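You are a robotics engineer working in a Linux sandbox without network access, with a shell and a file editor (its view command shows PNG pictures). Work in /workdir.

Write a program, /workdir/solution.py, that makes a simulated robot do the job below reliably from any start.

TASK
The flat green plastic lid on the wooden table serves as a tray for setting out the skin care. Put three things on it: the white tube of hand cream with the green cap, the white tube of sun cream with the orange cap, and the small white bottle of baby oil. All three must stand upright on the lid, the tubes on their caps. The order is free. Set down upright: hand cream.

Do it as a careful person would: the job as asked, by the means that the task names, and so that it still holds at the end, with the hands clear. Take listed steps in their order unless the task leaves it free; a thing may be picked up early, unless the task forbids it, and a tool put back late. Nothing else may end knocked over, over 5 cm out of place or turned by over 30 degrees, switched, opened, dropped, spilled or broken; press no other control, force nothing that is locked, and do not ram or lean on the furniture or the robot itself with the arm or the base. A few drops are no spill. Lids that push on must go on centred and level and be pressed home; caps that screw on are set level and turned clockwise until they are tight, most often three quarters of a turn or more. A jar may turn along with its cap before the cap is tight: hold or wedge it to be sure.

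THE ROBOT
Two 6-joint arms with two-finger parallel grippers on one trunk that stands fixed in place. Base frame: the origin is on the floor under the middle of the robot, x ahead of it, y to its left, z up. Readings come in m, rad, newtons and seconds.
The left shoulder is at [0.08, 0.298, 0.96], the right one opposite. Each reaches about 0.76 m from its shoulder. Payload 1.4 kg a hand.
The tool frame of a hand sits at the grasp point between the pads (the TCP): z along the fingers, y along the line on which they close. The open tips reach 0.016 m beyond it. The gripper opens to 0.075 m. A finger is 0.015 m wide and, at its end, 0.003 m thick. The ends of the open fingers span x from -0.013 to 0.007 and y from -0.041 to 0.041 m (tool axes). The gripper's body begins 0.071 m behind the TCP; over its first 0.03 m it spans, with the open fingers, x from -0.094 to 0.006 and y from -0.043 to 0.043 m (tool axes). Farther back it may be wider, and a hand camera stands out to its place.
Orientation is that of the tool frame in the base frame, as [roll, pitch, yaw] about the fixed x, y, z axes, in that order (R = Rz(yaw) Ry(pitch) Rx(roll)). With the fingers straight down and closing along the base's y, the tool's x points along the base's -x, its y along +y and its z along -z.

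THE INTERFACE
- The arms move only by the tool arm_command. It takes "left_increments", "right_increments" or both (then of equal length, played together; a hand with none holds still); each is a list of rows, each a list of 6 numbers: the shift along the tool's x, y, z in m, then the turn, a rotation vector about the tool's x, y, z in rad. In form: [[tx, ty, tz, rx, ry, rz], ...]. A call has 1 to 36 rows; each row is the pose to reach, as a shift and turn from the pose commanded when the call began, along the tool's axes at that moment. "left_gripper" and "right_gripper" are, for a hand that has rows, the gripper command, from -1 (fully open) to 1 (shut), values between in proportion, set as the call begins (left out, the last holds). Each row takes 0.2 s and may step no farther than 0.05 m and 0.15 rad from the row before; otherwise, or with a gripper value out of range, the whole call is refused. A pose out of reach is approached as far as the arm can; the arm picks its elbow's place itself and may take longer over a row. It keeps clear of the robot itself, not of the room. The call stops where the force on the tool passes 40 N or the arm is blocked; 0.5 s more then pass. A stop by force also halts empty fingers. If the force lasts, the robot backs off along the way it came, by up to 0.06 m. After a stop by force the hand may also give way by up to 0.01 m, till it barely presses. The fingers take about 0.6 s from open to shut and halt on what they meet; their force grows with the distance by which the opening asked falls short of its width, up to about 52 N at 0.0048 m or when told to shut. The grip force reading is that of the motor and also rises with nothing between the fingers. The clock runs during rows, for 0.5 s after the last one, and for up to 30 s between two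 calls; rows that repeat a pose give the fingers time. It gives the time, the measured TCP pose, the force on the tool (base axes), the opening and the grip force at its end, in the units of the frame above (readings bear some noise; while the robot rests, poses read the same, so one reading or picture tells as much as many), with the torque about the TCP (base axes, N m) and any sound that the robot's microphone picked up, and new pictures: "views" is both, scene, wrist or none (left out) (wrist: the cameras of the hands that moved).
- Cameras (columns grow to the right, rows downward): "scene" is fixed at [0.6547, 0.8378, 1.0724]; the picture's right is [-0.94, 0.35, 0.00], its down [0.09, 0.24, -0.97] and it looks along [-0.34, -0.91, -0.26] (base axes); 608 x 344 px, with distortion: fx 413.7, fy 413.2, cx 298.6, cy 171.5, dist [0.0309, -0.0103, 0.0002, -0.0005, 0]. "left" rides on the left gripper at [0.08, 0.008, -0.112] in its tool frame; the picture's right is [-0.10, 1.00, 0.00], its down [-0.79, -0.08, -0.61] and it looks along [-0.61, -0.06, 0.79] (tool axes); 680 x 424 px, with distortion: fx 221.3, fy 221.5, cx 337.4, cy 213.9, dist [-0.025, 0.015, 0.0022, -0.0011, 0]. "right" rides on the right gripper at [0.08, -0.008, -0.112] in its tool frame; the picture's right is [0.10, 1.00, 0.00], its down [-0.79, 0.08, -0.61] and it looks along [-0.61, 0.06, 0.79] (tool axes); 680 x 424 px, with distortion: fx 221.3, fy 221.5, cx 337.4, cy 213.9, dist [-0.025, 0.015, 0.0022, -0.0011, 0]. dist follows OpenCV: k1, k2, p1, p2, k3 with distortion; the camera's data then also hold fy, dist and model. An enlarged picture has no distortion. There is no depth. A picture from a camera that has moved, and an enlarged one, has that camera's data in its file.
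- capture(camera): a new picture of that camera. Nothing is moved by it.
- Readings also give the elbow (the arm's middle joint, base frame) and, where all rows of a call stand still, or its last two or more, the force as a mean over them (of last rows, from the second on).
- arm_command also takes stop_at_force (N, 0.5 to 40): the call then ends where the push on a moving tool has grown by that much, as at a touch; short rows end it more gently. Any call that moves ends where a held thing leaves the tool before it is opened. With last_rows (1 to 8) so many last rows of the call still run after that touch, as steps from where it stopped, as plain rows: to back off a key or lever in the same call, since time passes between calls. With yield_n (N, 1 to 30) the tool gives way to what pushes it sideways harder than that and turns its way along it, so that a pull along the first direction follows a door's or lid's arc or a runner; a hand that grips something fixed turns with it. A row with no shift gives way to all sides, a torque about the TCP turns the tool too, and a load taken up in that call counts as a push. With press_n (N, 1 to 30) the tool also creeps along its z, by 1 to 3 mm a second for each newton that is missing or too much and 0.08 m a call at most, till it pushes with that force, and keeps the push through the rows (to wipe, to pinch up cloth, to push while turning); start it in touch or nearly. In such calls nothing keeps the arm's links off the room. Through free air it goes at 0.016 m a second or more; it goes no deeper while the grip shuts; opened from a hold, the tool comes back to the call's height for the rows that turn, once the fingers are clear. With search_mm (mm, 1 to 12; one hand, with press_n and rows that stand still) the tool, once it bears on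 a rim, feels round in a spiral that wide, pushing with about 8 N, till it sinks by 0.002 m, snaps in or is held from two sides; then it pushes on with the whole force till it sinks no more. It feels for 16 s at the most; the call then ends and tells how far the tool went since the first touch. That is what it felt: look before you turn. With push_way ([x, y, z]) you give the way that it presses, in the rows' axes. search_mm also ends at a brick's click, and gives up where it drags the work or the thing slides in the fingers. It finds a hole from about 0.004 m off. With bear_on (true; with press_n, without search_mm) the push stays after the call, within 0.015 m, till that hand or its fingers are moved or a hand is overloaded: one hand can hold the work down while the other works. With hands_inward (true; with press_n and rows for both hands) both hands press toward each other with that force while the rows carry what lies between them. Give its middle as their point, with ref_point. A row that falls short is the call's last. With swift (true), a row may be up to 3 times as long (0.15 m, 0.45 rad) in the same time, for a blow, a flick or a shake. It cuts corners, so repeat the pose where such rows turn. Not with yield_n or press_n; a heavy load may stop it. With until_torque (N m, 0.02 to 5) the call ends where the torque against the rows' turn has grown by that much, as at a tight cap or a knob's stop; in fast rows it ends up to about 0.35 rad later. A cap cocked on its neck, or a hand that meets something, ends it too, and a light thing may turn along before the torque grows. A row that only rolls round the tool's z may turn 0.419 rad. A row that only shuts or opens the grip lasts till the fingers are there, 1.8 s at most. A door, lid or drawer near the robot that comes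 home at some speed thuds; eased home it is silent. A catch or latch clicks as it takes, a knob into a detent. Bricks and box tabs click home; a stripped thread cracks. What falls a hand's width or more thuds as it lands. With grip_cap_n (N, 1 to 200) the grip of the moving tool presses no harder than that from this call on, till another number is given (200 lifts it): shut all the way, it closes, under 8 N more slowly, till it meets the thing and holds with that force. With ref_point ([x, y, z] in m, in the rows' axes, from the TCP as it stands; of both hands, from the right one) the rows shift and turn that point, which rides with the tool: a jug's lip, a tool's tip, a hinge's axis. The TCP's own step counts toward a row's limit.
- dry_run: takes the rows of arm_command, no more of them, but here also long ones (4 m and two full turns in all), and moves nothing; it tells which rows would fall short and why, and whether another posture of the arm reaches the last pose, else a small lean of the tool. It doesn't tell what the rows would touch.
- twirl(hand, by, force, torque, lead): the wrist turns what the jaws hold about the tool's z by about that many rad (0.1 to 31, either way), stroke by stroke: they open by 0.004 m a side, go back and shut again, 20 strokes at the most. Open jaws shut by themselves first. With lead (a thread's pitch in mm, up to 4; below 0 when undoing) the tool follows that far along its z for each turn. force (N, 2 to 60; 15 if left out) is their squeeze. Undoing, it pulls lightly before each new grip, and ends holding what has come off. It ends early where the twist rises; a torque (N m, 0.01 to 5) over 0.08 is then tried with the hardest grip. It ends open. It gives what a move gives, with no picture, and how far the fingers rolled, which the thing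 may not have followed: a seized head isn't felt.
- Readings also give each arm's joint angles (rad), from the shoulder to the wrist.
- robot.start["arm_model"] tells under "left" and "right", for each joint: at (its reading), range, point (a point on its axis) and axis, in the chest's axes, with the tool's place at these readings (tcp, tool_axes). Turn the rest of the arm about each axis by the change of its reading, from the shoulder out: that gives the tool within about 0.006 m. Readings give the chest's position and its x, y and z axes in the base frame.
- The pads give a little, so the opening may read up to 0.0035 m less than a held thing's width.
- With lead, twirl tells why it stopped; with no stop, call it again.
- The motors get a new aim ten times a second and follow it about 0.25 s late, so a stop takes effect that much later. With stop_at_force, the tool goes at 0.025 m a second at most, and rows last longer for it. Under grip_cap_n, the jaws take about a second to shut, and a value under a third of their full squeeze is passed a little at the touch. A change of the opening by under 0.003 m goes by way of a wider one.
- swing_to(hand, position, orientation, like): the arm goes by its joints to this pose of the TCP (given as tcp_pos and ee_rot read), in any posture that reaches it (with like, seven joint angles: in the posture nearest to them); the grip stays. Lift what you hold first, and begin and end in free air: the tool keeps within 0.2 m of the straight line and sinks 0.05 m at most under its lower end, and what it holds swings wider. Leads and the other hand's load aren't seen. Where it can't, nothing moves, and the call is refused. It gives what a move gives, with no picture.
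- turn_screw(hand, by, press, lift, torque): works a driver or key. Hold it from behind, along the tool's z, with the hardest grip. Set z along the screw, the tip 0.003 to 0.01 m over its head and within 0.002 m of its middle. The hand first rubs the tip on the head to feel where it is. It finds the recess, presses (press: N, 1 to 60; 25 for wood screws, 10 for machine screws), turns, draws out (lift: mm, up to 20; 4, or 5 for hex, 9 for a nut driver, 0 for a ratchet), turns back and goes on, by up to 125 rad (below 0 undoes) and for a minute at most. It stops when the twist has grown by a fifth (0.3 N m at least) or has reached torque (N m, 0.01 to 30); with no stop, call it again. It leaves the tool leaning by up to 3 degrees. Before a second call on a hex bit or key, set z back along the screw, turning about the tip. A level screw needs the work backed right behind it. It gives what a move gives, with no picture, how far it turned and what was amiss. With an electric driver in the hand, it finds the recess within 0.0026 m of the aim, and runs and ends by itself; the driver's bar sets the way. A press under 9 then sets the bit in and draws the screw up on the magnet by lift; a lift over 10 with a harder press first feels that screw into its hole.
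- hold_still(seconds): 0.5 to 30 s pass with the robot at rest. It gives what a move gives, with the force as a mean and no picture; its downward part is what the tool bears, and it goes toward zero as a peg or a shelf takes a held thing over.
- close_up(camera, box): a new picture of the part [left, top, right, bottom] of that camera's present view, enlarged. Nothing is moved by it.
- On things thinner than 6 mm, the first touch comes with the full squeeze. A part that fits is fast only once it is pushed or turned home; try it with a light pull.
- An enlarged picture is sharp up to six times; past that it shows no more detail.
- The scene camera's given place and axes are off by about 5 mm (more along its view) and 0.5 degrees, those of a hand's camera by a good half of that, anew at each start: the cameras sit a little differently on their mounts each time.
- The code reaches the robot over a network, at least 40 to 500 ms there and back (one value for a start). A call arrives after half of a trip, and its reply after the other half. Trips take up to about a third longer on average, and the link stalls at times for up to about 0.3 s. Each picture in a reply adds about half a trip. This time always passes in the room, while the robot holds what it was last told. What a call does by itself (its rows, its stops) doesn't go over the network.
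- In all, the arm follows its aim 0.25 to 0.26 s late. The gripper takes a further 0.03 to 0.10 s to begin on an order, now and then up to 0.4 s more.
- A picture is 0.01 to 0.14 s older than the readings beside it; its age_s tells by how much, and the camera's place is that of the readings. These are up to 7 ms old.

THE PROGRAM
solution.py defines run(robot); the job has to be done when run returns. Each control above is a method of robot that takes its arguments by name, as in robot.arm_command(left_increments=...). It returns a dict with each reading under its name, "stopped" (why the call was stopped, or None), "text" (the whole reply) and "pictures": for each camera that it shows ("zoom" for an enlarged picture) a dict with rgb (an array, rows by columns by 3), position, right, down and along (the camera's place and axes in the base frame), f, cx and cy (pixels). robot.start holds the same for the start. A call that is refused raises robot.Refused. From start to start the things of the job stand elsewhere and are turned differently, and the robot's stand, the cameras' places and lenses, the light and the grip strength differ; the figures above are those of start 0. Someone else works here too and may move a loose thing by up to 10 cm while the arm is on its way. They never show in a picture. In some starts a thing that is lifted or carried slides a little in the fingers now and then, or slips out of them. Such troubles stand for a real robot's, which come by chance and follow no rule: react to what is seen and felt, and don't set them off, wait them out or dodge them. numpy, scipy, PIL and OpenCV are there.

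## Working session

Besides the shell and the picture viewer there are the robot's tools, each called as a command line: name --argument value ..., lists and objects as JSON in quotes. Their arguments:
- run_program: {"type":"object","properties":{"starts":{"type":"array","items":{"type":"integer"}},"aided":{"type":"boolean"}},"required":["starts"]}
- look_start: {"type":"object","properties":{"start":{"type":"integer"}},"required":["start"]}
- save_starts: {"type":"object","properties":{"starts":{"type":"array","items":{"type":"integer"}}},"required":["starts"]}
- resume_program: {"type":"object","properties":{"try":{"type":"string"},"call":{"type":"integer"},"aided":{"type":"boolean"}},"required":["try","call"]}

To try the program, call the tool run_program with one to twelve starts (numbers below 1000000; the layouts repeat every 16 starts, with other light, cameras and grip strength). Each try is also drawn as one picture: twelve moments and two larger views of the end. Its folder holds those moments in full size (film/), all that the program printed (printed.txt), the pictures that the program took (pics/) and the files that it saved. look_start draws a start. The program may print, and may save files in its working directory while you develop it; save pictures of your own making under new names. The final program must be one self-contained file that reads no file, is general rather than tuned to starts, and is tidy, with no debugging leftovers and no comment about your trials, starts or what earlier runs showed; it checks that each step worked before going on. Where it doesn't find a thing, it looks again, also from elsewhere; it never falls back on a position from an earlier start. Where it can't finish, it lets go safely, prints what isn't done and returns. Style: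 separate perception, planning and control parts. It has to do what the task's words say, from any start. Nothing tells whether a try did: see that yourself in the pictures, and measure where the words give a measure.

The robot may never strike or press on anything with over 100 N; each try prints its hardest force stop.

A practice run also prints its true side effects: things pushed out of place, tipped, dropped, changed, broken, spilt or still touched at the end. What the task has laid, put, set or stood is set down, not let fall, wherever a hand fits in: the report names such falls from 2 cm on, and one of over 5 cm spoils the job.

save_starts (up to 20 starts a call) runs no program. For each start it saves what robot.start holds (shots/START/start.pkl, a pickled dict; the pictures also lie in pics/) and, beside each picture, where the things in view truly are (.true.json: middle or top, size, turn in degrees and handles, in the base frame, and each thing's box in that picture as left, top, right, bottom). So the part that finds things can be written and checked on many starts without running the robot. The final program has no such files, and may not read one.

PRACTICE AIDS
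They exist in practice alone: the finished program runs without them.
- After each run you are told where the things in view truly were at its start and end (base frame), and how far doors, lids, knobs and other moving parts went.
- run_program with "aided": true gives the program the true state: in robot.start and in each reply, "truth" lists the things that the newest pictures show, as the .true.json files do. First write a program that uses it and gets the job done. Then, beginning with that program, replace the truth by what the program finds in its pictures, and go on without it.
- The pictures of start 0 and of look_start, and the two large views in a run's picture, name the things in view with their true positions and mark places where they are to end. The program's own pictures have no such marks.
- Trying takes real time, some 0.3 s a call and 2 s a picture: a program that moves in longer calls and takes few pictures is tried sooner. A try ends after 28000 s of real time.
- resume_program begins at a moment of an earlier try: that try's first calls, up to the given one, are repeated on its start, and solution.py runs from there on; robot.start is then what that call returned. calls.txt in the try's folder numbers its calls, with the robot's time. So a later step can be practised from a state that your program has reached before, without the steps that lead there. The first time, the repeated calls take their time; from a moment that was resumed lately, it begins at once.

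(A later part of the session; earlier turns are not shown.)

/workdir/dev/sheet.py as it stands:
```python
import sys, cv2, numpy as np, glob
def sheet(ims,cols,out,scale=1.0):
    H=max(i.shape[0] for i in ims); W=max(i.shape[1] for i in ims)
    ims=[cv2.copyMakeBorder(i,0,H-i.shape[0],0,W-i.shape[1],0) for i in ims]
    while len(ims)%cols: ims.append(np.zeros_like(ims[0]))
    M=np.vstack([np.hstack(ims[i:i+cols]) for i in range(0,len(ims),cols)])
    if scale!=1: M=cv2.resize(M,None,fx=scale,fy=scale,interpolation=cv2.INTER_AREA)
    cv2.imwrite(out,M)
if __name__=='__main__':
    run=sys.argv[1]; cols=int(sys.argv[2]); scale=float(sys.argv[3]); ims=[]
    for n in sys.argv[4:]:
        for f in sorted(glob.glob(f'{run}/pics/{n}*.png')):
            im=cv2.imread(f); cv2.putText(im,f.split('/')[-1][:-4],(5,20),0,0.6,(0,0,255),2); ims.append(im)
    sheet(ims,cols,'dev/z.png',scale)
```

```bash
cd /workdir; cut -c1-230 runs/010_start8/log.txt | sed -n 1,200p
```

```text
  0    0.0 finger offsets [[np.float64(0.002749999999999999)], [np.float64(-0.004)]]
  0    0.0 look scene tray=1 d[0 -2 -1 -0 0 -0] | hand 0.00/0.0/0.89 e[-2 -0]-3 | sun  0.00/0.0/0.92 e[2 -8]15 | baby 0.00/0.0/0.73 ? -
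  0    0.0 == survey
  1    6.3   go r [300 -405 1040] az0 t20 miss[1.2 -1.5 1.9 -0.1 -0.4 0.1] bias[-1 1 -1] gap75.2
  2    8.5   go l [290 195 1090] az-9 t25 miss[-1.3 0.1 0.8 -0.1 -0.3 0.1] bias[1 -0 -0] gap75.1
  3    8.5 look left tray=1 d[8 -8 -3 1 0 -1] | hand 1.03/1.0 e[1 -1]5 | sun  0.91/1.0 e[2 -2]-2 | baby 0.00/0.0/0.74 e[1 -1]
  4   12.7   go l [300 405 1040] az0 t20 miss[0.8 1.4 -1.4 -0.1 0.3 -0.0] bias[0 -1 0] gap75.1
  5   15.0   go r [290 -195 1090] az30 t25 miss[0.5 -0.4 -1.5 -0.1 0.4 -0.1] bias[-1 1 -0] gap75.2
  6   15.0 look right tray=1 d[8 -3 -2 1 2 -2] | hand 0.92/1.0 e[1 0]1 | sun  0.99/1.0 e[1 1]1 | baby 0.68/1.0/0.68 e[-0 -2]
  6   15.0 == reach_for baby oil left out(0.05, 0.05) gap0.075
  7   19.7   go r [300 -405 1040] az0 t20 miss[-1.8 2.5 -2.1 0.2 0.3 0.2] bias[0 -0 1] gap75.2
  9   22.3   go l [349 239 950] az-27 t35 miss[0.2 -0.2 -2.0 0.3 0.3 0.0] bias[0 -1 1] gap75.1
 10   22.3 look left tray=1 d[5 3 -1 -1 0 -0] | hand 0.99/0.9 e[3 -0]6 | sun  0.94/0.8 e[1 -0]-1 | baby 0.87/1.0 e[1 -1]
 11   25.7   go l [364 233 887] az-27 t40 miss[-0.7 -0.4 -1.7 -0.1 0.5 0.2] bias[0 -0 2] gap75.1
 12   25.7 look left tray=1 d[1 2 0 0 0 -0] | hand 0.86/0.8 e[4 -2]7 | sun  0.96/0.7 e[2 -1]-1 | baby 0.87/1.0 e[2 -0]
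 13   29.9   go l [410 211 837] az-27 t40 miss[0.1 0.1 1.7 0.0 -0.1 -0.3] bias[0 -1 1] gap75.1
 14   29.9 look left tray=1 d[1 1 1 -0 0 -0] | hand 0.77/0.7 e[5 -4]42 | sun  0.77/0.5 e[2 -1]-1 | baby 0.85/0.9 e[3 -0]
 14   29.9 == take
 15   35.0   gap 0 -> 0.0477
 16   37.9    !! arm_command stopped in row 7 (left hand): the held thing left the tool; the commanded pose is now the measured one []
 16   37.9 SETBACK the left hand fell short: stopped in row 7 (left hand): the held thing left the tool; the commanded pose is now the measured one
 16   37.9 == let_go
 17   40.0   gap 0.075 -> 0.0743
 18   43.1   go l [366 233 930] az-27 t40 miss[2.1 0.4 4.8 0.0 -0.5 -0.1] bias[-1 -0 -2] gap74.3
 19   43.1 look left tray=1 d[2 -2 -3 -0 -0 -0] | hand 0.98/1.0 e[6 -4]48 | sun  0.96/0.8 e[4 1]-1 | baby 0.93/1.0 e[3 -0]
 20   46.1   go l [353 240 950] az-27 t35 miss[-1.3 0.8 -0.4 0.1 -0.2 0.0] bias[-0 -1 -2] gap74.3
 20   46.1 == reach_for baby oil left out(0.05, 0.05) gap0.075
 22   49.0   go l [335 213 950] az-3 t35 miss[0.0 -1.2 -2.0 0.1 0.5 -0.3] bias[-0 -0 -1] gap74.3
 23   49.0 look left tray=1 d[-2 -0 1 0 -0 -0] | hand 1.11/1.0 e[6 -2]4 | sun  1.09/0.9 e[3 2]-4 | baby 0.91/1.0 e[2 1]
 24   52.5   go l [349 214 887] az-3 t40 miss[-2.6 1.7 -3.2 0.2 0.5 0.1] bias[1 -1 0] gap74.3
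 25   52.5 look left tray=1 d[-1 -1 0 0 0 -0] | hand 1.06/1.0 e[6 -2]3 | sun  1.07/0.8 e[4 2]-6 | baby 0.90/1.0 e[3 2]
 26   56.9   go l [399 212 837] az-3 t40 miss[0.8 -1.2 -0.6 0.1 0.2 -0.2] bias[0 -0 1] gap74.3
 27   56.9 look left tray=1 d[-0 -0 0 0 0 -0] | hand 1.07/1.0 e[4 -2]2 | sun  0.85/0.5 e[3 1]-7 | baby 0.76/0.9 e[3 2]
 27   56.9 == take
 28   62.0   gap 0 -> 0.0473
 29   64.5   go l [399 210 874] az-3 t40 miss[-5.4 0.9 -5.8 0.5 1.5 -0.2] bias[3 -1 3] gap47.3
 30   65.8   go l [399 210 874] az-3 t40 miss[-2.9 -0.1 -2.6 0.1 0.6 0.1] bias[5 -1 5] gap47.3
 30   65.8 == carry
 31   65.8 look left tray=1 d[-1 1 1 0 0 0] | hand 1.10/1.0 e[3 -3]3 | sun  1.00/0.8 e[2 2]-2 || held q0.79 z34 lean6.9 hold[6 0 86] t32 TRUE z32 tilt2
 32   69.8   go l [488 259 876] az-5 t32 miss[-2.5 -1.9 -2.1 -0.3 0.1 0.4] bias[6 0 6] gap47.3
 33   72.7   go l [656 218 876] az-8 t32 miss[0.2 -1.5 -2.2 -0.1 0.4 -0.3] bias[6 1 7] gap47.3
 34   72.7 look left tray=1 d[-1 -3 0 -0 0 1] || held q0.85 z34 lean2.7 hold[4 -0 88] t34 TRUE z34 tilt9
 34   72.7 == set_down
 35   75.5   go l [653 218 861] az-8 t34 miss[-1.1 0.7 -7.1 0.2 0.9 0.2] bias[6 1 10] gap47.3
 36   77.0   go l [653 218 861] az-8 t34 miss[-1.4 -0.7 -6.2 -0.1 0.5 -0.2] bias[7 1 13] gap47.3
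 37   78.5   go l [653 218 861] az-8 t34 miss[0.6 -0.0 1.4 0.0 0.1 -0.1] bias[7 1 13] gap47.3
 38   78.5 look left tray=1 d[-1 -1 -1 -0 0 -0] || held q0.85 z21 lean0.4 hold[3 -0 87] t34 TRUE z22 tilt6
 39   82.1   go l [652 216 846] az-8 t34 miss[5.0 -0.2 5.4 -0.1 -1.5 0.1] bias[7 1 13] gap47.3
 39   82.1 == let_go
 40   84.8   gap 0.075 -> 0.0752
 41   88.0   go l [608 223 902] az-8 t36 miss[4.8 -0.4 7.8 -0.1 -1.3 0.0] bias[4 1 9] gap75.2
 42   88.0 look left tray=1 d[1 1 0 -0 -0 -0] | baby 0.97/1.0 e[-0 0]
 43   91.3   go l [593 225 950] az-8 t35 miss[6.0 0.7 7.6 -0.3 -1.5 0.1] bias[1 1 5] gap75.2
 43   91.3 == reach_for sun cream left out(0.05, 0.05) gap0.068
 45   96.3   go l [439 199 950] az-86 t35 miss[2.6 -0.2 7.6 -0.1 -1.4 0.1] bias[0 1 1] gap68.1
 46   96.3 look left tray=1 d[14 -0 -1 -1 1 -0] | hand 1.02/1.0 e[2 -3]4 | sun  0.93/1.0 e[1 -0]-4 | baby 0.67/0.5/0.68 e[-0 0]
 47   99.9   go l [440 182 895] az-87 t40 miss[-0.4 1.9 -0.6 0.2 -0.2 0.0] bias[0 0 2] gap68.1
 48   99.9 look left tray=1 d[1 1 -1 -0 -0 0] | hand 1.07/1.0 e[2 -2]7 | sun  0.98/1.0 e[2 -1]-2
 49  104.3   go l [444 132 845] az-85 t40 miss[-0.1 -0.5 0.2 -0.5 0.0 -0.3] bias[0 0 2] gap68.1
 50  104.3 look left tray=1 d[-0 1 0 0 -0 0] | hand 0.99/1.0 e[2 -1]14 | sun  1.04/0.9 e[3 -0]-0
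 50  104.3 == take
 51  110.3   gap 0 -> 0.0219
 52  112.8   go l [444 133 882] az-85 t40 miss[-1.3 1.0 -2.1 0.6 0.7 0.0] bias[1 -0 2] gap21.9
 52  112.8 == carry
 53  112.8 look left tray=1 d[-1 -0 0 0 0 -0] | hand 0.00/0.3 ? e[2 -1]14 || held q0.85 z38 lean0.3 hold[4 -1 90] t40 TRUE z37 tilt0
 54  119.2   go l [645 114 880] az2 t40 miss[-1.7 -0.7 -1.3 0.0 0.4 -0.1] bias[2 0 3] gap21.9
 55  119.2 look left tray=1 d[-2 -11 -0 1 0 -0] | baby 0.78/1.0 e[0 0] || held q0.95 z35 lean1.4 hold[5 -0 90] t40 TRUE z34 tilt2
 55  119.2 == set_down
 56  121.9   go l [644 113 863] az2 t40 miss[-1.1 -0.7 -4.6 0.0 0.2 -0.1] bias[2 0 5] gap21.9
 57  123.5   go l [644 113 863] az2 t40 miss[-1.9 0.1 -1.5 0.2 0.5 -0.1] bias[3 0 6] gap21.9
 58  123.5 look left tray=1 d[0 -4 0 0 0 -0] | baby 0.79/1.0 e[1 0] || held q0.93 z18 lean0.2 hold[4 -0 90] t39 TRUE z17 tilt0
 59  126.8   go l [642 110 849] az2 t39 miss[3.1 -0.7 8.5 -0.4 -1.0 -0.0] bias[3 0 6] gap21.9
 59  126.8 == let_go
 60  129.3   gap 0.068 -> 0.0682
 61  132.4   go l [595 107 907] az2 t40 miss[2.6 -0.1 1.2 -0.2 -0.2 0.1] bias[2 0 5] gap68.2
 62  132.4 look left tray=1 d[1 2 1 0 -0 0] | sun  0.92/1.0 e[0 1]-0 | baby 0.91/1.0 e[1 0]
 63  135.7   go l [580 106 950] az2 t35 miss[2.8 -0.2 8.0 -0.2 -1.2 0.1] bias[1 0 2] gap68.2
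 63  135.7 == reach_for hand cream right out(0.05, 0.05) gap0.068
 64  139.6   go l [300 405 1040] az0 t20 miss[1.0 2.4 4.0 0.1 -0.6 0.5] bias[0 -1 -0] gap68.2
 66  142.8   go r [444 -168 950] az15 t40 miss[-1.6 0.8 1.0 -0.6 0.0 -0.4] bias[1 -1 0] gap68.0
 67  142.8 look right tray=1 d[4 -2 -1 -0 1 0] | hand 0.96/1.0 e[1 1]10 | sun  1.03/0.9 e[0 1]-0 | baby 0.79/1.0 e[1 0]
 68  146.3   go r [456 -159 895] az11 t55 miss[-2.4 -1.2 0.4 -0.4 0.2 -0.1] bias[2 -0 0] gap68.0
 69  146.3 look right tray=1 d[1 0 0 -0 0 -0] | hand 1.02/1.0 e[1 0]23 | sun  1.00/1.0 e[2 2]3 | baby 0.78/1.0 e[2 2]
 70  150.6   go r [506 -150 845] az24 t55 miss[0.6 -0.2 2.2 0.1 -0.4 -0.1] bias[2 -0 -1] gap68.0
 71  150.6 look right tray=1 d[-3 -1 0 0 0 0] | hand 1.01/0.9 e[2 -1]-0 | sun  0.87/0.7 e[3 2]5 | baby 0.61/1.0/0.73 e[2 3]
 71  150.6 SETBACK the hand cream or its neighbours aren't as they were
 72  154.3   go r [461 -171 895] az24 t55 miss[0.9 0.8 0.6 0.3 -0.4 0.1] bias[1 -0 -1] gap68.0
 73  156.2   go r [447 -177 950] az24 t40 miss[0.7 -0.2 -1.9 -0.3 0.2 -0.1] bias[1 -0 -0] gap68.0
 73  156.2 == reach_for hand cream right out(0.05, 0.05) gap0.068
 75  159.1   go r [442 -143 950] az-5 t40 miss[0.0 0.1 -0.6 0.1 0.0 -0.0] bias[1 -0 0] gap68.0
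 76  159.1 look right tray=1 d[5 3 3 -1 0 -0] | hand 1.06/1.0 e[0 0]2 | sun  1.08/1.0 e[1 0]-1 | baby 0.83/1.0 e[1 0]
 77  162.4   go r [455 -146 895] az-3 t55 miss[-1.2 -0.6 -0.1 -0.3 -0.1 0.2] bias[2 -0 0] gap68.0
 78  162.4 look right tray=1 d[0 0 -3 -0 -0 0] | hand 1.06/1.0 e[0 1]1 | sun  1.02/1.0 e[2 1]2 | baby 0.80/1.0 e[2 2]
 79  166.8   go r [505 -148 845] az-4 t55 miss[0.9 0.4 1.7 0.1 0.1 0.1] bias[1 -0 -1] gap68.0
 80  166.8 look right tray=1 d[0 1 -1 0 -0 0] | hand 0.92/0.9 e[1 1]1 | sun  1.06/1.0 e[3 2]0 | baby 0.77/1.0 e[3 3]
 80  166.8 == take
 81  172.8   gap 0 -> 0.0214
 82  175.6   go r [507 -146 884] az-3 t55 miss[0.7 1.6 2.2 0.3 0.1 0.2] bias[1 -1 -2] gap9.2
 82  175.6 == carry
 83  175.6 look right tray=1 d[-1 -0 -0 0 0 -0] | sun  1.06/1.0 e[2 2]1 | baby 0.81/1.0 e[2 3] || held q0.81 z10 lean8.3 hold[-13 3 123] t63 TRUE z-0 tilt1
 84  180.7    TRUTH moved green box lid [0.712, 0.12, 0.759] -> [0.722, 0.134, 0.759] -87.0 0
 84  180.7    TRUTH moved sun cream tube [0.645, 0.115, 0.835] -> [0.655, 0.125, 0.835] -179.0 0
 84  180.7    TRUTH moved baby oil bottle [0.645, 0.224, 0.832] -> [0.65, 0.234, 0.832] 179.0 0
 84  180.7   go r [682 4 913] az26 t63 miss[-6.0 -7.7 -14.0 -1.9 2.1 -0.5] bias[4 3 5] gap3.6
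 85  180.7    held quality 0.38284205493015483
 85  180.7 SETBACK the hand cream isn't seen in the hand
 86  184.1   go r [671 -8 882] az26 t63 miss[5.9 3.5 16.0 1.2 -2.4 0.1] bias[4 3 5] gap3.6
 86  184.1 == let_go
 87  186.6   gap 0.068 -> 0.0683
 88  189.8   go r [632 -26 948] az26 t66 miss[3.1 2.5 1.8 0.8 -0.7 0.1] bias[2 2 4] gap68.3
 89  189.8 look right tray=1 d[-13 -9 -2 0 1 -2] | sun  0.87/0.7 e[3 1]-67 | baby 0.64/1.0/0.65 e[3 3] || held q0.38 z24 lean20.3 hold[-6 2 125] t80 TRUE z-0 tilt0
 89  189.8 SETBACK the hand cream isn't seen where it should be
 89  189.8 == survey
 90  193.8   go r [624 -36 989] az24 t66 miss[1.5 1.8 2.6 0.5 -0.8 0.2] bias[1 1 3] gap68.3
 91  197.7   go r [300 -405 1040] az0 t20 miss[-0.5 3.6 6.8 0.2 -1.2 0.1] bias[2 -1 -1] gap68.3
 92  200.1   go l [290 195 1090] az-9 t25 miss[0.8 -2.0 -2.9 -0.1 0.3 0.2] bias[-0 0 1] gap74.8
 93  200.1 look left tray=1 d[-3 6 4 0 -1 -2] | hand 0.00/0.0/0.93 e[7 -1]18 | sun  1.06/1.0 e[3 0]8 | baby 1.01/1.0 e[-0 0]
 94  204.4   go l [300 405 1040] az0 t20 miss[-0.3 1.7 -0.6 -0.3 0.2 -0.1] bias[-0 -1 1] gap74.8
 95  206.8   go r [290 -195 1090] az30 t25 miss[-1.3 -0.5 -1.1 0.1 0.3 -0.1] bias[2 -1 -0] gap75.0
 96  206.8 look right tray=1 d[-9 2 -2 3 0 -0] | hand 1.06/1.0 e[7 -2]5 | sun  1.09/1.0 e[3 -1]-1 | baby 0.80/1.0 e[-1 -0]
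 96  206.8 == reach_for hand cream right out(0.05, 0.05) gap0.068
 98  211.8   go r [560 -110 950] az32 t40 miss[1.4 0.8 1.2 0.2 -0.2 -0.0] bias[2 -1 -1] gap67.7
 99  211.8 look right tray=1 d[-7 1 -3 -1 -0 -1] | hand 0.98/1.0 e[4 3]-2 | sun  1.03/0.8 e[1 0]2 | baby 0.70/1.0 e[-1 0]
100  215.1   go r [566 -91 895] az24 t55 miss[-2.1 -1.8 -12.3 -0.6 1.4 0.0] bias[3 -0 6] gap67.7
101  215.1 look right tray=1 d[1 -3 3 -1 -0 -0] | hand 0.90/1.0 e[4 3]1 | sun  1.06/0.9 e[1 1]2 | baby 0.72/1.0 e[0 2]
102  219.3   go r [612 -70 845] az27 t55 miss[2.8 2.1 8.6 0.2 -1.0 -0.0] bias[1 -1 1] gap67.7
103  220.9   go r [612 -70 845] az27 t55 miss[0.8 1.3 3.9 0.5 -0.5 0.4] bias[1 -2 -1] gap67.7
104  222.3   go r [612 -70 845] az27 t55 miss[-0.7 -0.8 -0.5 -0.1 0.0 -0.0] bias[1 -2 -1] gap67.7
105  222.3 look right tray=1 d[0 -1 0 0 -0 0] | hand 0.85/0.9 e[3 2]4 | sun  0.95/0.7 e[2 1]3 | baby 0.74/1.0 e[1 3]
105  222.3 == take
106  228.4   gap 0 -> 0.0224
107  231.1   go r [611 -71 883] az28 t55 miss[-2.2 -1.6 -8.8 -0.8 1.5 -0.3] bias[2 -1 4] gap22.4
108  232.4   go r [611 -71 883] az28 t55 miss[-3.8 0.5 -7.0 -0.4 1.3 0.4] bias[4 -1 8] gap22.4
109  233.7   go r [611 -71 883] az28 t55 miss[-2.0 -1.6 -4.6 -0.6 0.6 -0.1] bias[5 -0 10] gap22.4
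109  233.7 == carry
110  233.7 look right tray=1 d[-2 -1 1 -0 0 -0] | sun  1.13/1.0 e[2 2]1 | baby 0.75/1.0 e[1 3] || held q0.96 z33 lean0.9 hold[-4 0 93] t54 TRUE z33 tilt1
111  236.9   go r [645 6 883] az28 t54 miss[0.7 -3.0 6.1 0.3 -0.9 -0.1] bias[5 1 7] gap21.0
112  236.9 look right tray=1 d[5 -3 2 -0 0 -0] | sun  1.16/1.0 e[1 1]-2 | baby 0.79/0.9 e[1 2] || held q0.97 z42 lean1.1 hold[-2 0 96] t54 TRUE z42 tilt1
112  236.9 == set_down
113  240.2   go r [646 7 869] az28 t54 miss[0.9 -1.7 1.8 0.1 0.2 -0.5] bias[4 2 6] gap21.0
114  240.2 look right tray=1 d[1 -1 -0 -0 -0 0] | sun  1.17/1.0 e[2 1]1 | baby 0.81/1.0 e[1 2] || held q0.96 z22 lean0.4 hold[-3 0 96] t54 TRUE z21 tilt1
115  243.3   go r [647 6 855] az27 t54 miss[4.7 2.5 6.5 1.0 -1.4 -0.1] bias[4 2 6] gap21.0
115  243.3 == let_go
116  245.6   gap 0.068 -> 0.068
117  248.9   go r [607 -15 912] az27 t56 miss[3.9 1.8 1.7 0.6 -0.9 -0.0] bias[2 1 5] gap68.0
118  248.9 look right tray=1 d[0 1 -0 0 -0 0] | hand 0.89/0.9 e[1 0]1 | sun  1.12/1.0 e[1 0]2 | baby 0.75/1.0 e[1 1]
119  251.9   go r [594 -22 950] az27 t41 miss[1.8 0.9 6.1 0.7 -1.0 -0.1] bias[1 1 2] gap68.0
119  251.9 == survey
120  255.8   go r [300 -405 1040] az0 t20 miss[0.0 3.8 5.5 -0.0 -0.8 0.2] bias[1 -1 -1] gap68.0
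121  258.2   go l [290 195 1090] az-9 t25 miss[1.7 1.2 1.5 0.3 0.1 -0.1] bias[-1 -1 1] gap74.8
122  258.2 look left tray=1 d[1 3 -1 -0 -0 -0] | hand 1.00/0.9 e[1 0]1 | sun  1.02/1.0 e[1 0]2 | baby 1.03/1.0 e[-1 0]
123  261.9   go l [300 405 1040] az0 t20 miss[0.6 0.3 0.6 -0.1 -0.2 0.0] bias[-1 -1 0] gap74.8
124  264.4   go r [290 -195 1090] az30 t25 miss[-0.3 1.8 -2.4 -0.0 0.3 -0.1] bias[2 -2 0] gap75.2
125  264.4 look right tray=1 d[-4 7 -4 3 1 1] | hand 1.00/1.0 e[1 0]1 | sun  1.10/1.0 e[1 0]2 | baby 0.79/1.0 e[-1 1]
126  268.2   go r [300 -405 1040] az0 t20 miss[-0.4 -1.9 1.9 -0.2 0.4 -0.1] bias[2 -1 -1] gap75.2
126  268.2 END cpu 41.717431725 [[2.7, 2.7, 2.7, 2.7, 2.5, 2.7, 2.8], [-4.0, -3.5, -3.8, -3.8, -3.8, -3.5, -3.5, -3.5]]
```

```bash
cd /workdir; for s in 10 12 13 15; do echo "--- $s"; grep -B7 -A1 "SETBACK" runs/010_start$s/log.txt | grep -v "   go " | cut -c1-200; done; echo; grep -h "held q" runs/010_start*/log.txt | sed 's/.*|| held//' | paste - - - | cut -c1-200
```

```text
--- 10
 33   56.0 look left tray=1 d[0 2 -0 -0 -0 -0] | hand 0.88/1.0 e[2 1]-1 | sun  1.06/1.0 e[0 2]1 | baby 0.94/0.6 e[-0 0]
 35   59.6 look left tray=1 d[-1 -1 0 0 0 -0] | hand 0.88/1.0 e[2 2]2 | sun  0.91/0.9 e[0 2]0 | baby 0.89/0.5 e[-0 0]
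 38   63.1 look left tray=1 d[0 -0 -0 0 -0 0] | hand 0.89/1.0 e[2 3]1 | sun  0.97/0.9 e[0 2]-28 | baby 0.88/0.5 e[-0 0]
 38   63.1 SETBACK the sun cream or its neighbours aren't as they were
 40   67.4 == reach_for sun cream left out(0.05, 0.05) gap0.068
 43   69.5 look left tray=1 d[-6 -1 -1 0 -0 -0] | hand 0.89/1.0 e[2 1]-4 | sun  1.10/1.0 e[1 3]2 | baby 0.91/1.0 e[-1 1]
 43   69.5 SETBACK the sun cream or its neighbours aren't as they were
 43   69.5 == reach_for sun cream left out(0.05, 0.05) gap0.068
--
 68  112.9 look right tray=1 d[-17 9 1 2 -1 -0] | hand 1.04/1.0 e[1 1]-2
 70  115.6 look right tray=1 d[-1 1 0 0 -0 0] | hand 0.97/1.0 e[0 2]1
 72  119.2 look right tray=1 d[2 -3 -1 0 -0 -0] | hand 0.88/1.0 e[-1 3]-48
 72  119.2 SETBACK the hand cream or its neighbours aren't as they were
 74  123.5 == reach_for hand cream right out(0.05, 0.05) gap0.068
 77  128.9 look right tray=1 d[4 24 5 -2 -4 0] | hand 0.86/1.0 e[0 -0]-3 | sun  1.00/1.0 e[-0 1]-1 | baby 0.00/0.4/0.62 ? e[1 0]
 77  128.9 SETBACK the hand cream or its neighbours aren't as they were
 77  128.9 == reach_for hand cream right out(0.05, 0.05) gap0.068
--- 12
 32   60.2 look left tray=1 d[7 6 1 1 0 -0] | hand 0.93/1.0 e[0 2]-2 | sun  1.12/1.0 e[0 1]2 | baby 0.84/1.0 e[-1 -0]
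 34   62.9 look left tray=1 d[-1 2 1 -0 -0 -0] | hand 0.96/1.0 e[0 1]-2 | sun  1.08/1.0 e[-0 2]1 | baby 0.80/0.8 e[-0 -0]
 38   69.9 look left tray=1 d[-3 -2 -0 -0 -0 -0] | hand 0.90/1.0 e[-0 2]-1 | sun  0.93/0.9 e[-0 2]-21 | baby 0.78/0.6 e[1 0]
 38   69.9 SETBACK the sun cream or its neighbours aren't as they were
 40   74.9 == reach_for sun cream left out(0.05, 0.05) gap0.068
 43   77.3 look left tray=1 d[3 1 -1 -0 1 0] | hand 1.02/1.0 e[1 3]-3 | sun  1.17/1.0 e[1 3]1 | baby 0.86/1.0 e[-1 0]
 43   77.3 SETBACK the sun cream or its neighbours aren't as they were
 43   77.3 == reach_for sun cream left out(0.05, 0.05) gap0.068
--- 13
 28   53.3   gap 0.075 -> 0.0745
 30   56.5 look left tray=1 d[1 1 1 -0 -0 0] | baby 0.94/1.0 e[-1 -0]
 31   59.1 == reach_for sun cream left out(0.05, 0.05) gap0.068
 34   62.1 look left tray=1 d[0 7 -1 0 0 0] | hand 1.24/1.0 e[2 1]3 | sun  1.01/1.0 e[1 1]-2 | baby 0.94/1.0 e[-1 -1]
 34   62.1 SETBACK the sun cream or its neighbours aren't as they were
 34   62.1 == reach_for sun cream left out(0.05, 0.05) gap0.068
--- 15
 41   75.6   gap 0 -> 0.0218
 43   78.8 == carry
 44   78.8 look right tray=1 d[-0 1 -1 -0 0 -0] | sun  0.96/0.7 e[1 1]1 | baby 0.76/0.9 e[-1 -0] || held q0.88 z36 lean1.3 hold[3 -2 95] t44 TRUE z35 tilt2
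 46   82.6 look right tray=1 d[-7 6 -3 1 -1 -0] | baby 0.82/1.0 e[-0 -0] || held q0.90 z35 lean8.3 hold[11 1 96] t38 TRUE z37 tilt2
 46   82.6 SETBACK no way to a free spot for the hand cream

 q0.81 z35 lean1.2 hold[-6 3 88] t35 TRUE z34 tilt1	 q0.88 z31 lean0.5 hold[-5 3 89] t35 TRUE z32 tilt1	 q0.88 z21 lean1.5 hold[-4 2 88] t33 TRUE z22 tilt1
 q0.99 z38 lean0.2 hold[-6 -1 88] t39 TRUE z35 tilt0	 q0.94 z38 lean0.3 hold[-5 -1 88] t39 TRUE z35 tilt1	 q0.96 z21 lean0.1 hold[-5 -1 88] t39 TRUE z19 tilt1
 q0.93 z39 lean1.3 hold[3 0 90] t39 TRUE z37 tilt1	 q0.96 z37 lean3.1 hold[4 -1 90] t40 TRUE z36 tilt3	 q0.96 z17 lean0.5 hold[4 -1 90] t40 TRUE z15 tilt1
 q0.82 z31 lean2.3 hold[-5 4 86] t41 TRUE z30 tilt1	 q0.81 z29 lean1.2 hold[-6 6 86] t42 TRUE z31 tilt1	 q0.79 z19 lean0.8 hold[-6 6 86] t43 TRUE z20 tilt2
 q0.80 z3 lean1.3 hold[4 -3 121] t45 TRUE z2 tilt2	 q0.91 z29 lean3.2 hold[6 -2 121] t45 TRUE z24 tilt1	 q0.93 z21 lean0.8 hold[6 -2 121] t46 TRUE z14 tilt2
 q0.95 z37 lean1.7 hold[-2 1 92] t40 TRUE z33 tilt1	 q0.96 z34 lean0.9 hold[-3 1 93] t39 TRUE z30 tilt1	 q0.95 z17 lean0.1 hold[-3 1 93] t38 TRUE z14 tilt2
 q0.72 z30 lean0.7 hold[-3 0 90] t39 TRUE z30 tilt2	 q0.75 z35 lean0.9 hold[-2 0 90] t39 TRUE z35 tilt3	 q0.74 z16 lean0.2 hold[-1 1 89] t38 TRUE z16 tilt3
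 q0.98 z34 lean1.3 hold[2 -2 94] t39 TRUE z33 tilt1	 q1.02 z39 lean1.4 hold[3 -2 94] t38 TRUE z39 tilt2	 q1.01 z23 lean0.9 hold[4 -2 94] t37 TRUE z23 tilt3
 q0.89 z37 lean0.5 hold[8 0 92] t45 TRUE z37 tilt0	 q0.86 z41 lean0.8 hold[9 0 93] t45 TRUE z41 tilt0	 q0.91 z20 lean0.1 hold[10 0 94] t45 TRUE z20 tilt1
 q0.83 z34 lean3.9 hold[3 -1 87] t31 TRUE z34 tilt1	 q0.86 z33 lean1.1 hold[1 -1 88] t32 TRUE z35 tilt5	 q0.89 z20 lean0.2 hold[1 -0 88] t32 TRUE z22 tilt4
 q0.93 z36 lean0.6 hold[4 1 88] t39 TRUE z35 tilt1	 q0.99 z45 lean2.6 hold[5 0 88] t39 TRUE z42 tilt2	 q0.95 z19 lean0.9 hold[5 0 89] t39 TRUE z18 tilt1
 q0.86 z32 lean0.8 hold[2 -0 93] t44 TRUE z32 tilt1	 q0.93 z46 lean0.8 hold[3 -0 94] t44 TRUE z45 tilt1	 q0.93 z20 lean0.4 hold[4 -0 95] t44 TRUE z20 tilt1
 q0.86 z30 lean2.3 hold[-7 3 88] t41 TRUE z31 tilt1	 q0.88 z33 lean1.3 hold[-8 3 88] t42 TRUE z35 tilt1	 q0.89 z19 lean0.7 hold[-9 3 88] t43 TRUE z20 tilt2
 q0.97 z33 lean2.2 hold[-2 0 96] t41 TRUE z34 tilt2	 q0.86 z37 lean1.4 hold[-3 0 96] t41 TRUE z34 tilt1	 q0.87 z16 lean0.8 hold[-4 0 96] t42 TRUE z14 tilt0
 q1.02 z36 lean1.0 hold[-1 1 88] t39 TRUE z32 tilt1	 q1.02 z38 lean0.3 hold[-1 1 89] t39 TRUE z36 tilt0	 q0.91 z21 lean1.0 hold[-1 0 90] t39 TRUE z14 tilt0
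 q0.72 z32 lean0.7 hold[-2 1 89] t39 TRUE z32 tilt1	 q0.80 z30 lean2.9 hold[-5 1 89] t42 TRUE z31 tilt3	 q0.82 z21 lean2.0 hold[-7 2 88] t43 TRUE z23 tilt1
 q0.88 z36 lean1.3 hold[3 -2 95] t44 TRUE z35 tilt2	 q0.90 z35 lean8.3 hold[11 1 96] t38 TRUE z37 tilt2	 q0.94 z36 lean2.9 hold[2 -1 94] t35 TRUE z35 tilt1
 q0.99 z39 lean3.4 hold[-1 -1 97] t34 TRUE z36 tilt3	 q0.97 z21 lean0.6 hold[-1 -1 96] t34 TRUE z18 tilt3	 q0.79 z34 lean6.9 hold[6 0 86] t32 TRUE z32 tilt2
 q0.85 z34 lean2.7 hold[4 -0 88] t34 TRUE z34 tilt9	 q0.85 z21 lean0.4 hold[3 -0 87] t34 TRUE z22 tilt6	 q0.85 z38 lean0.3 hold[4 -1 90] t40 TRUE z37 tilt0
 q0.95 z35 lean1.4 hold[5 -0 90] t40 TRUE z34 tilt2	 q0.93 z18 lean0.2 hold[4 -0 90] t39 TRUE z17 tilt0	 q0.81 z10 lean8.3 hold[-13 3 123] t63 TRUE z-0 tilt1
 85  180.7    held quality 0.38284205493015483	 q0.38 z24 lean20.3 hold[-6 2 125] t80 TRUE z-0 tilt0	 q0.96 z33 lean0.9 hold[-4 0 93] t54 TRUE z33 tilt1
 q0.97 z42 lean1.1 hold[-2 0 96] t54 TRUE z42 tilt1	 q0.96 z22 lean0.4 hold[-3 0 96] t54 TRUE z21 tilt1	 q0.88 z34 lean7.5 hold[4 0 97] t32 TRUE z37 tilt1
 q0.88 z44 lean2.0 hold[4 1 96] t33 TRUE z44 tilt8	 q0.88 z22 lean0.7 hold[3 1 96] t33 TRUE z23 tilt7	 q0.74 z33 lean2.4 hold[-5 4 86] t41 TRUE z32 tilt1
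 q0.79 z31 lean0.9 hold[-5 4 86] t41 TRUE z32 tilt1	 q0.81 z19 lean5.4 hold[1 -0 86] t35 TRUE z20 tilt1	 q0.80 z21 lean0.5 hold[1 0 85] t36 TRUE z21 tilt4
 q0.86 z27 lean1.0 hold[-10 -2 103] t39 TRUE z34 tilt1	 q0.88 z47 lean2.2 hold[1 -1 92] t39 TRUE z43 tilt3	 q0.89 z20 lean0.3 hold[2 -1 92] t38 TRUE z18 tilt1
```

```bash
cd /workdir; cat dev/fs.py | head -20; python3 dev/fs.py runs/010_start8 2 1 31 69 83 14 || python3 dev/fs.py 010_start8 2 1 31 69 83 14
```

```text
# fs.py RUN cols scale [raw] [crop=x0,y0,x1,y1] n n n  -> dev/z.png
import sys, cv2, glob
sys.path.insert(0,'/workdir/dev')
from sheet import sheet
run,cols,scale=sys.argv[1],int(sys.argv[2]),float(sys.argv[3]); ims=[]; crop=None; raw=False
for a in sys.argv[4:]:
    if a=='raw': raw=True; continue
    if a=='fit': raw=False; continue
    if a.startswith('crop='): crop=list(map(int,a[5:].split(','))); continue
    if a.startswith('runs'): run=a; continue
    for f in (sorted(glob.glob(f'{run}/pics/{int(a):03d}_*.png')) if raw else [f'{run}/fit{int(a):03d}.jpg']):
        im=cv2.imread(f)
        if im is None: print('missing',f); continue
        if crop: im=im[crop[1]:crop[3],crop[0]:crop[2]].copy()
        if scale>1: im=cv2.resize(im,None,fx=scale,fy=scale,interpolation=cv2.INTER_CUBIC)
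        if crop or raw: cv2.putText(im,a,(5,20),0,0.7,(0,255,255),2)
        ims.append(im)
sheet(ims,cols,'/workdir/dev/z.png',min(scale,1))
```

View /workdir/dev/z.png

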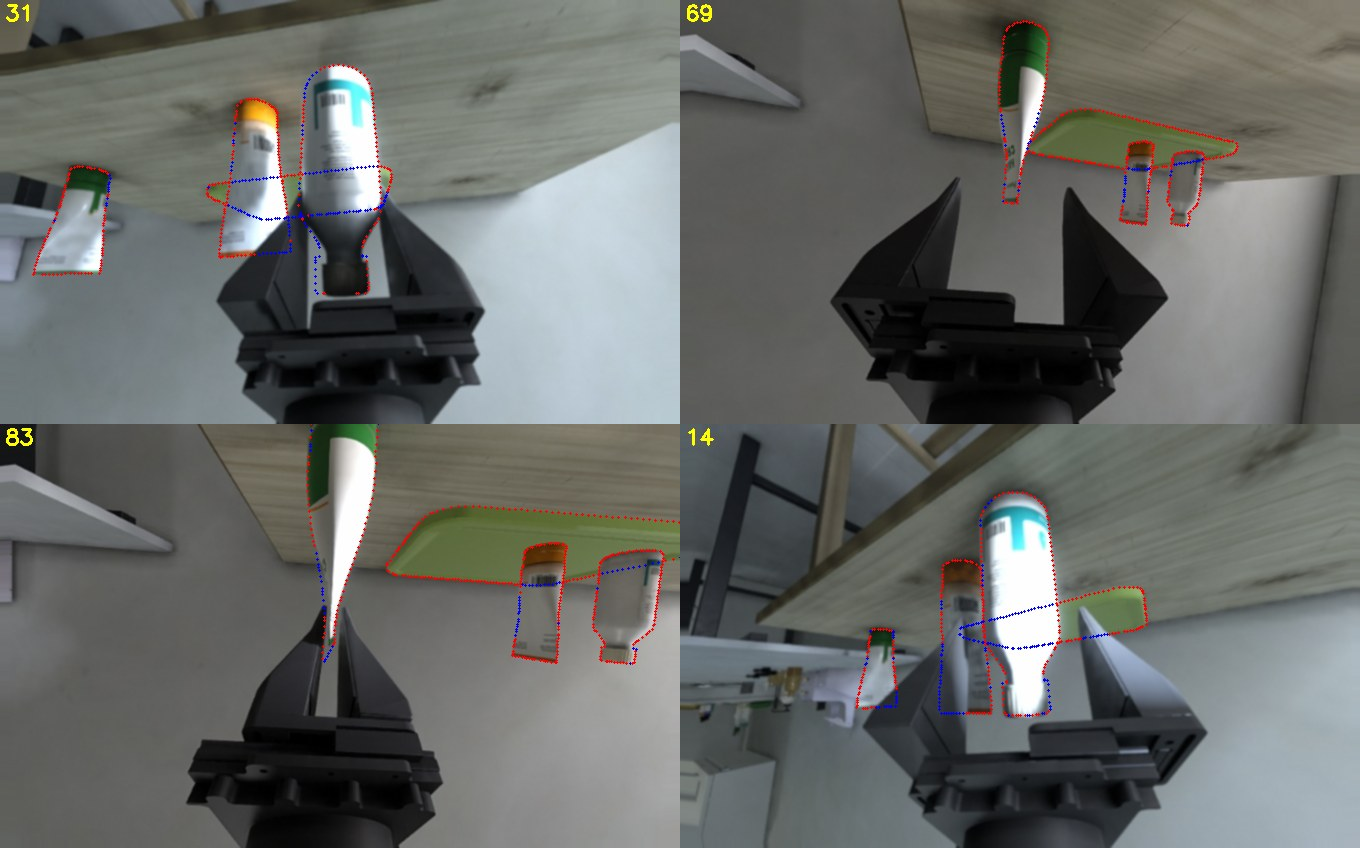

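```bash
cd /workdir; grep -n -B10 -A14 "hold\[4 -3 121\]" runs/010_start11/log.txt | cut -c1-220; python3 - <<'EOF'
import pickle
for s,rng in ((11,range(40,50)),(8,list(range(14,18))+list(range(80,88)))):
    d=pickle.load(open(f'/workdir/runs/010_start{s}/looks.pkl','rb'))
    for i in rng:
        r=d['log'][i]
        print(s,i,r.get('t'),{k.split('_',1)[1]+k[0]:v for k,v in r.items() if 'gap' in k or 'force' in k})
print(d['log'][16]['text'])
EOF
```

```text
45- 38   70.4   go l [478 -27 845] az-6 t45 miss[1.0 -5.4 11.1 -1.3 -1.3 -0.3] bias[-0 0 3] gap67.7
46- 39   71.8   go l [478 -27 845] az-6 t45 miss[1.0 -2.2 6.3 -0.7 -0.5 -0.2] bias[-1 1 -0] gap67.7
47- 40   72.9   go l [478 -27 845] az-6 t45 miss[-0.4 -0.0 2.4 -0.2 0.0 -0.1] bias[-0 1 -1] gap67.7
48- 41   72.9 look left tray=1 d[-2 -1 1 -0 0 -0] | hand 0.99/1.0 e[3 -1]-1 | sun  0.85/1.0 e[0 1]1 | baby 0.76/1.0 e[0 1]
49- 42   75.6   go l [478 -27 845] az-7 t45 miss[-1.6 1.1 -1.6 0.3 0.2 0.3] bias[0 1 -1] gap67.7
50- 43   75.6 look left tray=1 d[-0 0 0 -0 0 -0] | hand 0.97/1.0 e[2 -0]-1 | sun  0.86/0.9 e[0 1]0 | baby 0.75/1.0 e[1 1]
51- 43   75.6 == take
52- 44   81.1   gap 0 -> 0.0232
53- 45   83.9   go l [476 -26 881] az-7 t45 miss[-0.5 2.2 -3.4 0.4 0.8 0.1] bias[1 -0 1] gap12.5
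54- 45   83.9 == carry
55: 46   83.9 look left tray=1 d[0 1 -1 -0 0 0] | hand 0.96/1.0 e[1 0]-1 | baby 0.74/1.0 e[-0 0] || held q0.80 z3 lean1.3 hold[4 -3 121] t45 TRUE z2 tilt2
56- 47   88.7   go l [661 45 911] az-23 t45 miss[-3.1 -1.2 -5.7 0.2 0.5 -0.0] bias[2 0 4] gap11.2
57- 48   88.7 look left tray=1 d[-6 0 -0 -1 2 -0] | baby 0.55/0.7/0.55 e[-3 1] || held q0.91 z29 lean3.2 hold[6 -2 121] t45 TRUE z24 tilt1
58- 48   88.7 == set_down
59- 49   91.5   go l [640 45 894] az-24 t45 miss[3.0 0.9 0.3 -0.2 -0.3 0.3] bias[1 -0 4] gap11.2
60- 50   92.7   go l [640 45 894] az-24 t45 miss[1.7 1.1 0.0 -0.2 -0.3 0.1] bias[-0 -1 4] gap11.2
61- 51   92.7 look left tray=1 d[1 1 1 0 0 1] | baby 0.65/0.8/0.57 e[-4 1] || held q0.93 z21 lean0.8 hold[6 -2 121] t46 TRUE z14 tilt2
62- 52   95.8   go l [642 50 880] az-23 t46 miss[5.7 -1.2 13.5 -0.3 -2.0 0.2] bias[-0 -1 4] gap11.2
63- 52   95.8 == let_go
64- 53   97.7   gap 0.068 -> 0.0679
65- 54  100.7   go l [601 68 943] az-23 t48 miss[-0.8 1.4 -1.9 0.2 0.5 0.2] bias[0 -1 5] gap67.9
66- 55  100.7 look left tray=1 d[1 -2 -3 -0 -0 -0] | hand 1.11/1.0 e[0 2]1 | sun  1.03/0.9 e[-0 1]-2 | baby 0.75/0.8 e[-4 -0]
67- 56  103.5   go l [587 74 950] az-23 t35 miss[1.1 0.2 5.4 0.0 -0.9 -0.1] bias[-0 -1 2] gap67.9
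68- 56  103.5 == reach_for hand cream right out(0.05, 0.05) gap0.068
69- 57  107.2   go l [300 405 1040] az0 t20 miss[0.7 -1.7 2.7 -0.2 -0.6 -0.5] bias[-0 -1 1] gap67.9
11 40 72.9 {'wrist_forcel': [0.8, -1.6, 0.6], 'finger_gapl': 0.0677, 'gripper_forcel': 0.1, 'wrist_forcer': [-0.5, 0.3, 1.2], 'finger_gapr': 0.0749, 'gripper_forcer': 0.0}
11 41 None {}
11 42 75.6 {'wrist_forcel': [-1.1, -0.6, 3.4], 'finger_gapl': 0.0677, 'gripper_forcel': 0.1, 'wrist_forcer': [0.4, 0.5, 0.3], 'finger_gapr': 0.0749, 'gripper_forcer': 0.1}
11 43 None {}
11 44 81.1 {'wrist_forcel': [-2.5, 1.5, 0.8], 'mean forcel': [-1.87, 1.24, 0.88], 'finger_gapl': 0.0232, 'gripper_forcel': 25.7, 'wrist_forcer': [0.0, 0.7, 0.5], 'mean forcer': [-0.23, 0.49, 0.34], 'finger_gapr': 0.0749, 'gripper_forcer': 0.0}
11 45 83.9 {'wrist_forcel': [5.2, -6.0, 0.7], 'finger_gapl': 0.0125, 'gripper_forcel': 18.4, 'wrist_forcer': [-0.4, -0.2, 0.2], 'finger_gapr': 0.0749, 'gripper_forcer': 0.2}
11 46 None {}
11 47 88.7 {'wrist_forcel': [-8.8, 3.5, -2.2], 'finger_gapl': 0.0112, 'gripper_forcel': 25.5, 'wrist_forcer': [0.5, 0.2, 0.4], 'finger_gapr': 0.0749, 'gripper_forcer': 0.0}
11 48 None {}
11 49 91.5 {'wrist_forcel': [8.1, -3.8, 1.5], 'finger_gapl': 0.0112, 'gripper_forcel': 25.4, 'wrist_forcer': [-0.5, 0.3, 0.5], 'finger_gapr': 0.0749, 'gripper_forcer': 0.0}
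8 14 None {}
8 15 35.0 {'wrist_forcel': [-0.5, 0.7, 0.1], 'mean forcel': [-0.96, 0.79, 0.85], 'finger_gapl': 0.0477, 'gripper_forcel': 21.5, 'wrist_forcer': [0.7, 0.4, 1.5], 'mean forcer': [-0.02, 0.61, 1.19], 'finger_gapr': 0.0752, 'gripper_forcer': 0.1}
8 16 37.9 {'wrist_forcel': [2.4, -0.5, -0.5], 'finger_gapl': 0.0264, 'gripper_forcel': 22.2, 'wrist_forcer': [0.3, 0.0, 1.1], 'finger_gapr': 0.0752, 'gripper_forcer': 0.1}
8 17 40.0 {'wrist_forcel': [-0.1, 0.4, -0.2], 'mean forcel': [0.31, 0.08, -0.06], 'finger_gapl': 0.0743, 'gripper_forcel': 0.0, 'wrist_forcer': [0.4, 0.9, 0.4], 'mean forcer': [0.07, -0.03, -0.08], 'finger_gapr': 0.0752, 'gripper_forcer': 0.1}
8 80 None {}
8 81 172.8 {'wrist_forcel': [0.7, -0.1, -0.9], 'mean forcel': [0.55, -0.26, -0.95], 'finger_gapl': 0.0682, 'gripper_forcel': 0.0, 'wrist_forcer': [-1.7, -2.4, 0.1], 'mean forcer': [-2.44, -0.97, 1.12], 'finger_gapr': 0.0214, 'gripper_forcer': 22.0}
8 82 175.6 {'wrist_forcel': [-0.1, -0.3, -0.7], 'finger_gapl': 0.0682, 'gripper_forcel': 0.0, 'wrist_forcer': [1.1, 0.3, -0.1], 'finger_gapr': 0.0092, 'gripper_forcer': 27.8}
8 83 None {}
8 84 180.7 {'wrist_forcel': [0.9, -0.5, -0.7], 'finger_gapl': 0.0682, 'gripper_forcel': 0.1, 'wrist_forcer': [-14.5, -7.0, -0.8], 'finger_gapr': 0.0036, 'gripper_forcer': 23.1}
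8 85 None {}
8 86 184.1 {'wrist_forcel': [0.5, -0.2, 0.2], 'finger_gapl': 0.0682, 'gripper_forcel': 0.0, 'wrist_forcer': [7.2, 4.1, 0.5], 'finger_gapr': 0.0036, 'gripper_forcer': 23.0}
8 87 186.6 {'wrist_forcel': [0.7, 0.4, 0.0], 'mean forcel': [0.52, -0.37, -0.46], 'finger_gapl': 0.0682, 'gripper_forcel': 0.1, 'wrist_forcer': [0.8, 1.4, -0.5], 'mean forcer': [1.1, 0.51, -0.06], 'finger_gapr': 0.0683, 'gripper_forcer': 0.0}
t: 37.9
left_tcp_pos: [0.3999, 0.2155, 0.8815]
left_ee_rot: [-3.14, 0.721, 2.677]
left_wrist_force: [2.4, -0.5, -0.5]
left_torque: [0.01, 0.0, -0.02]
left_finger_gap: 0.0264
left_gripper_force: 22.2
left_joint angles: [0.18, -0.026, 0.0, 2.386, 0.08, 1.382, -0.216]
left_elbow: [0.0727, 0.2987, 1.2211]
right_tcp_pos: [0.2925, -0.3937, 1.0408]
right_ee_rot: [-3.11, 0.353, -3.087]
right_wrist_force: [0.3, 0.0, 1.1]
right_torque: [0.0, -0.03, -0.01]
right_finger_gap: 0.0752
right_gripper_force: 0.1
right_joint angles: [-0.391, -0.208, 0.0, 1.763, 1.251, 1.45, -0.419]
right_elbow: [0.0272, -0.2891, 1.2194]
left joints allow a turn about the tool's z of: [1.92, -2.269]
chest position: [-0.0001, -0.0, 0.9601]
chest axes: [[1.0, 0.0, 0.0], [0.0, 1.0, 0.0], [0.0, 0.0, 1.0]]
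stopped in row 7 (left hand): the held thing left the tool; the commanded pose is now the measured one
```

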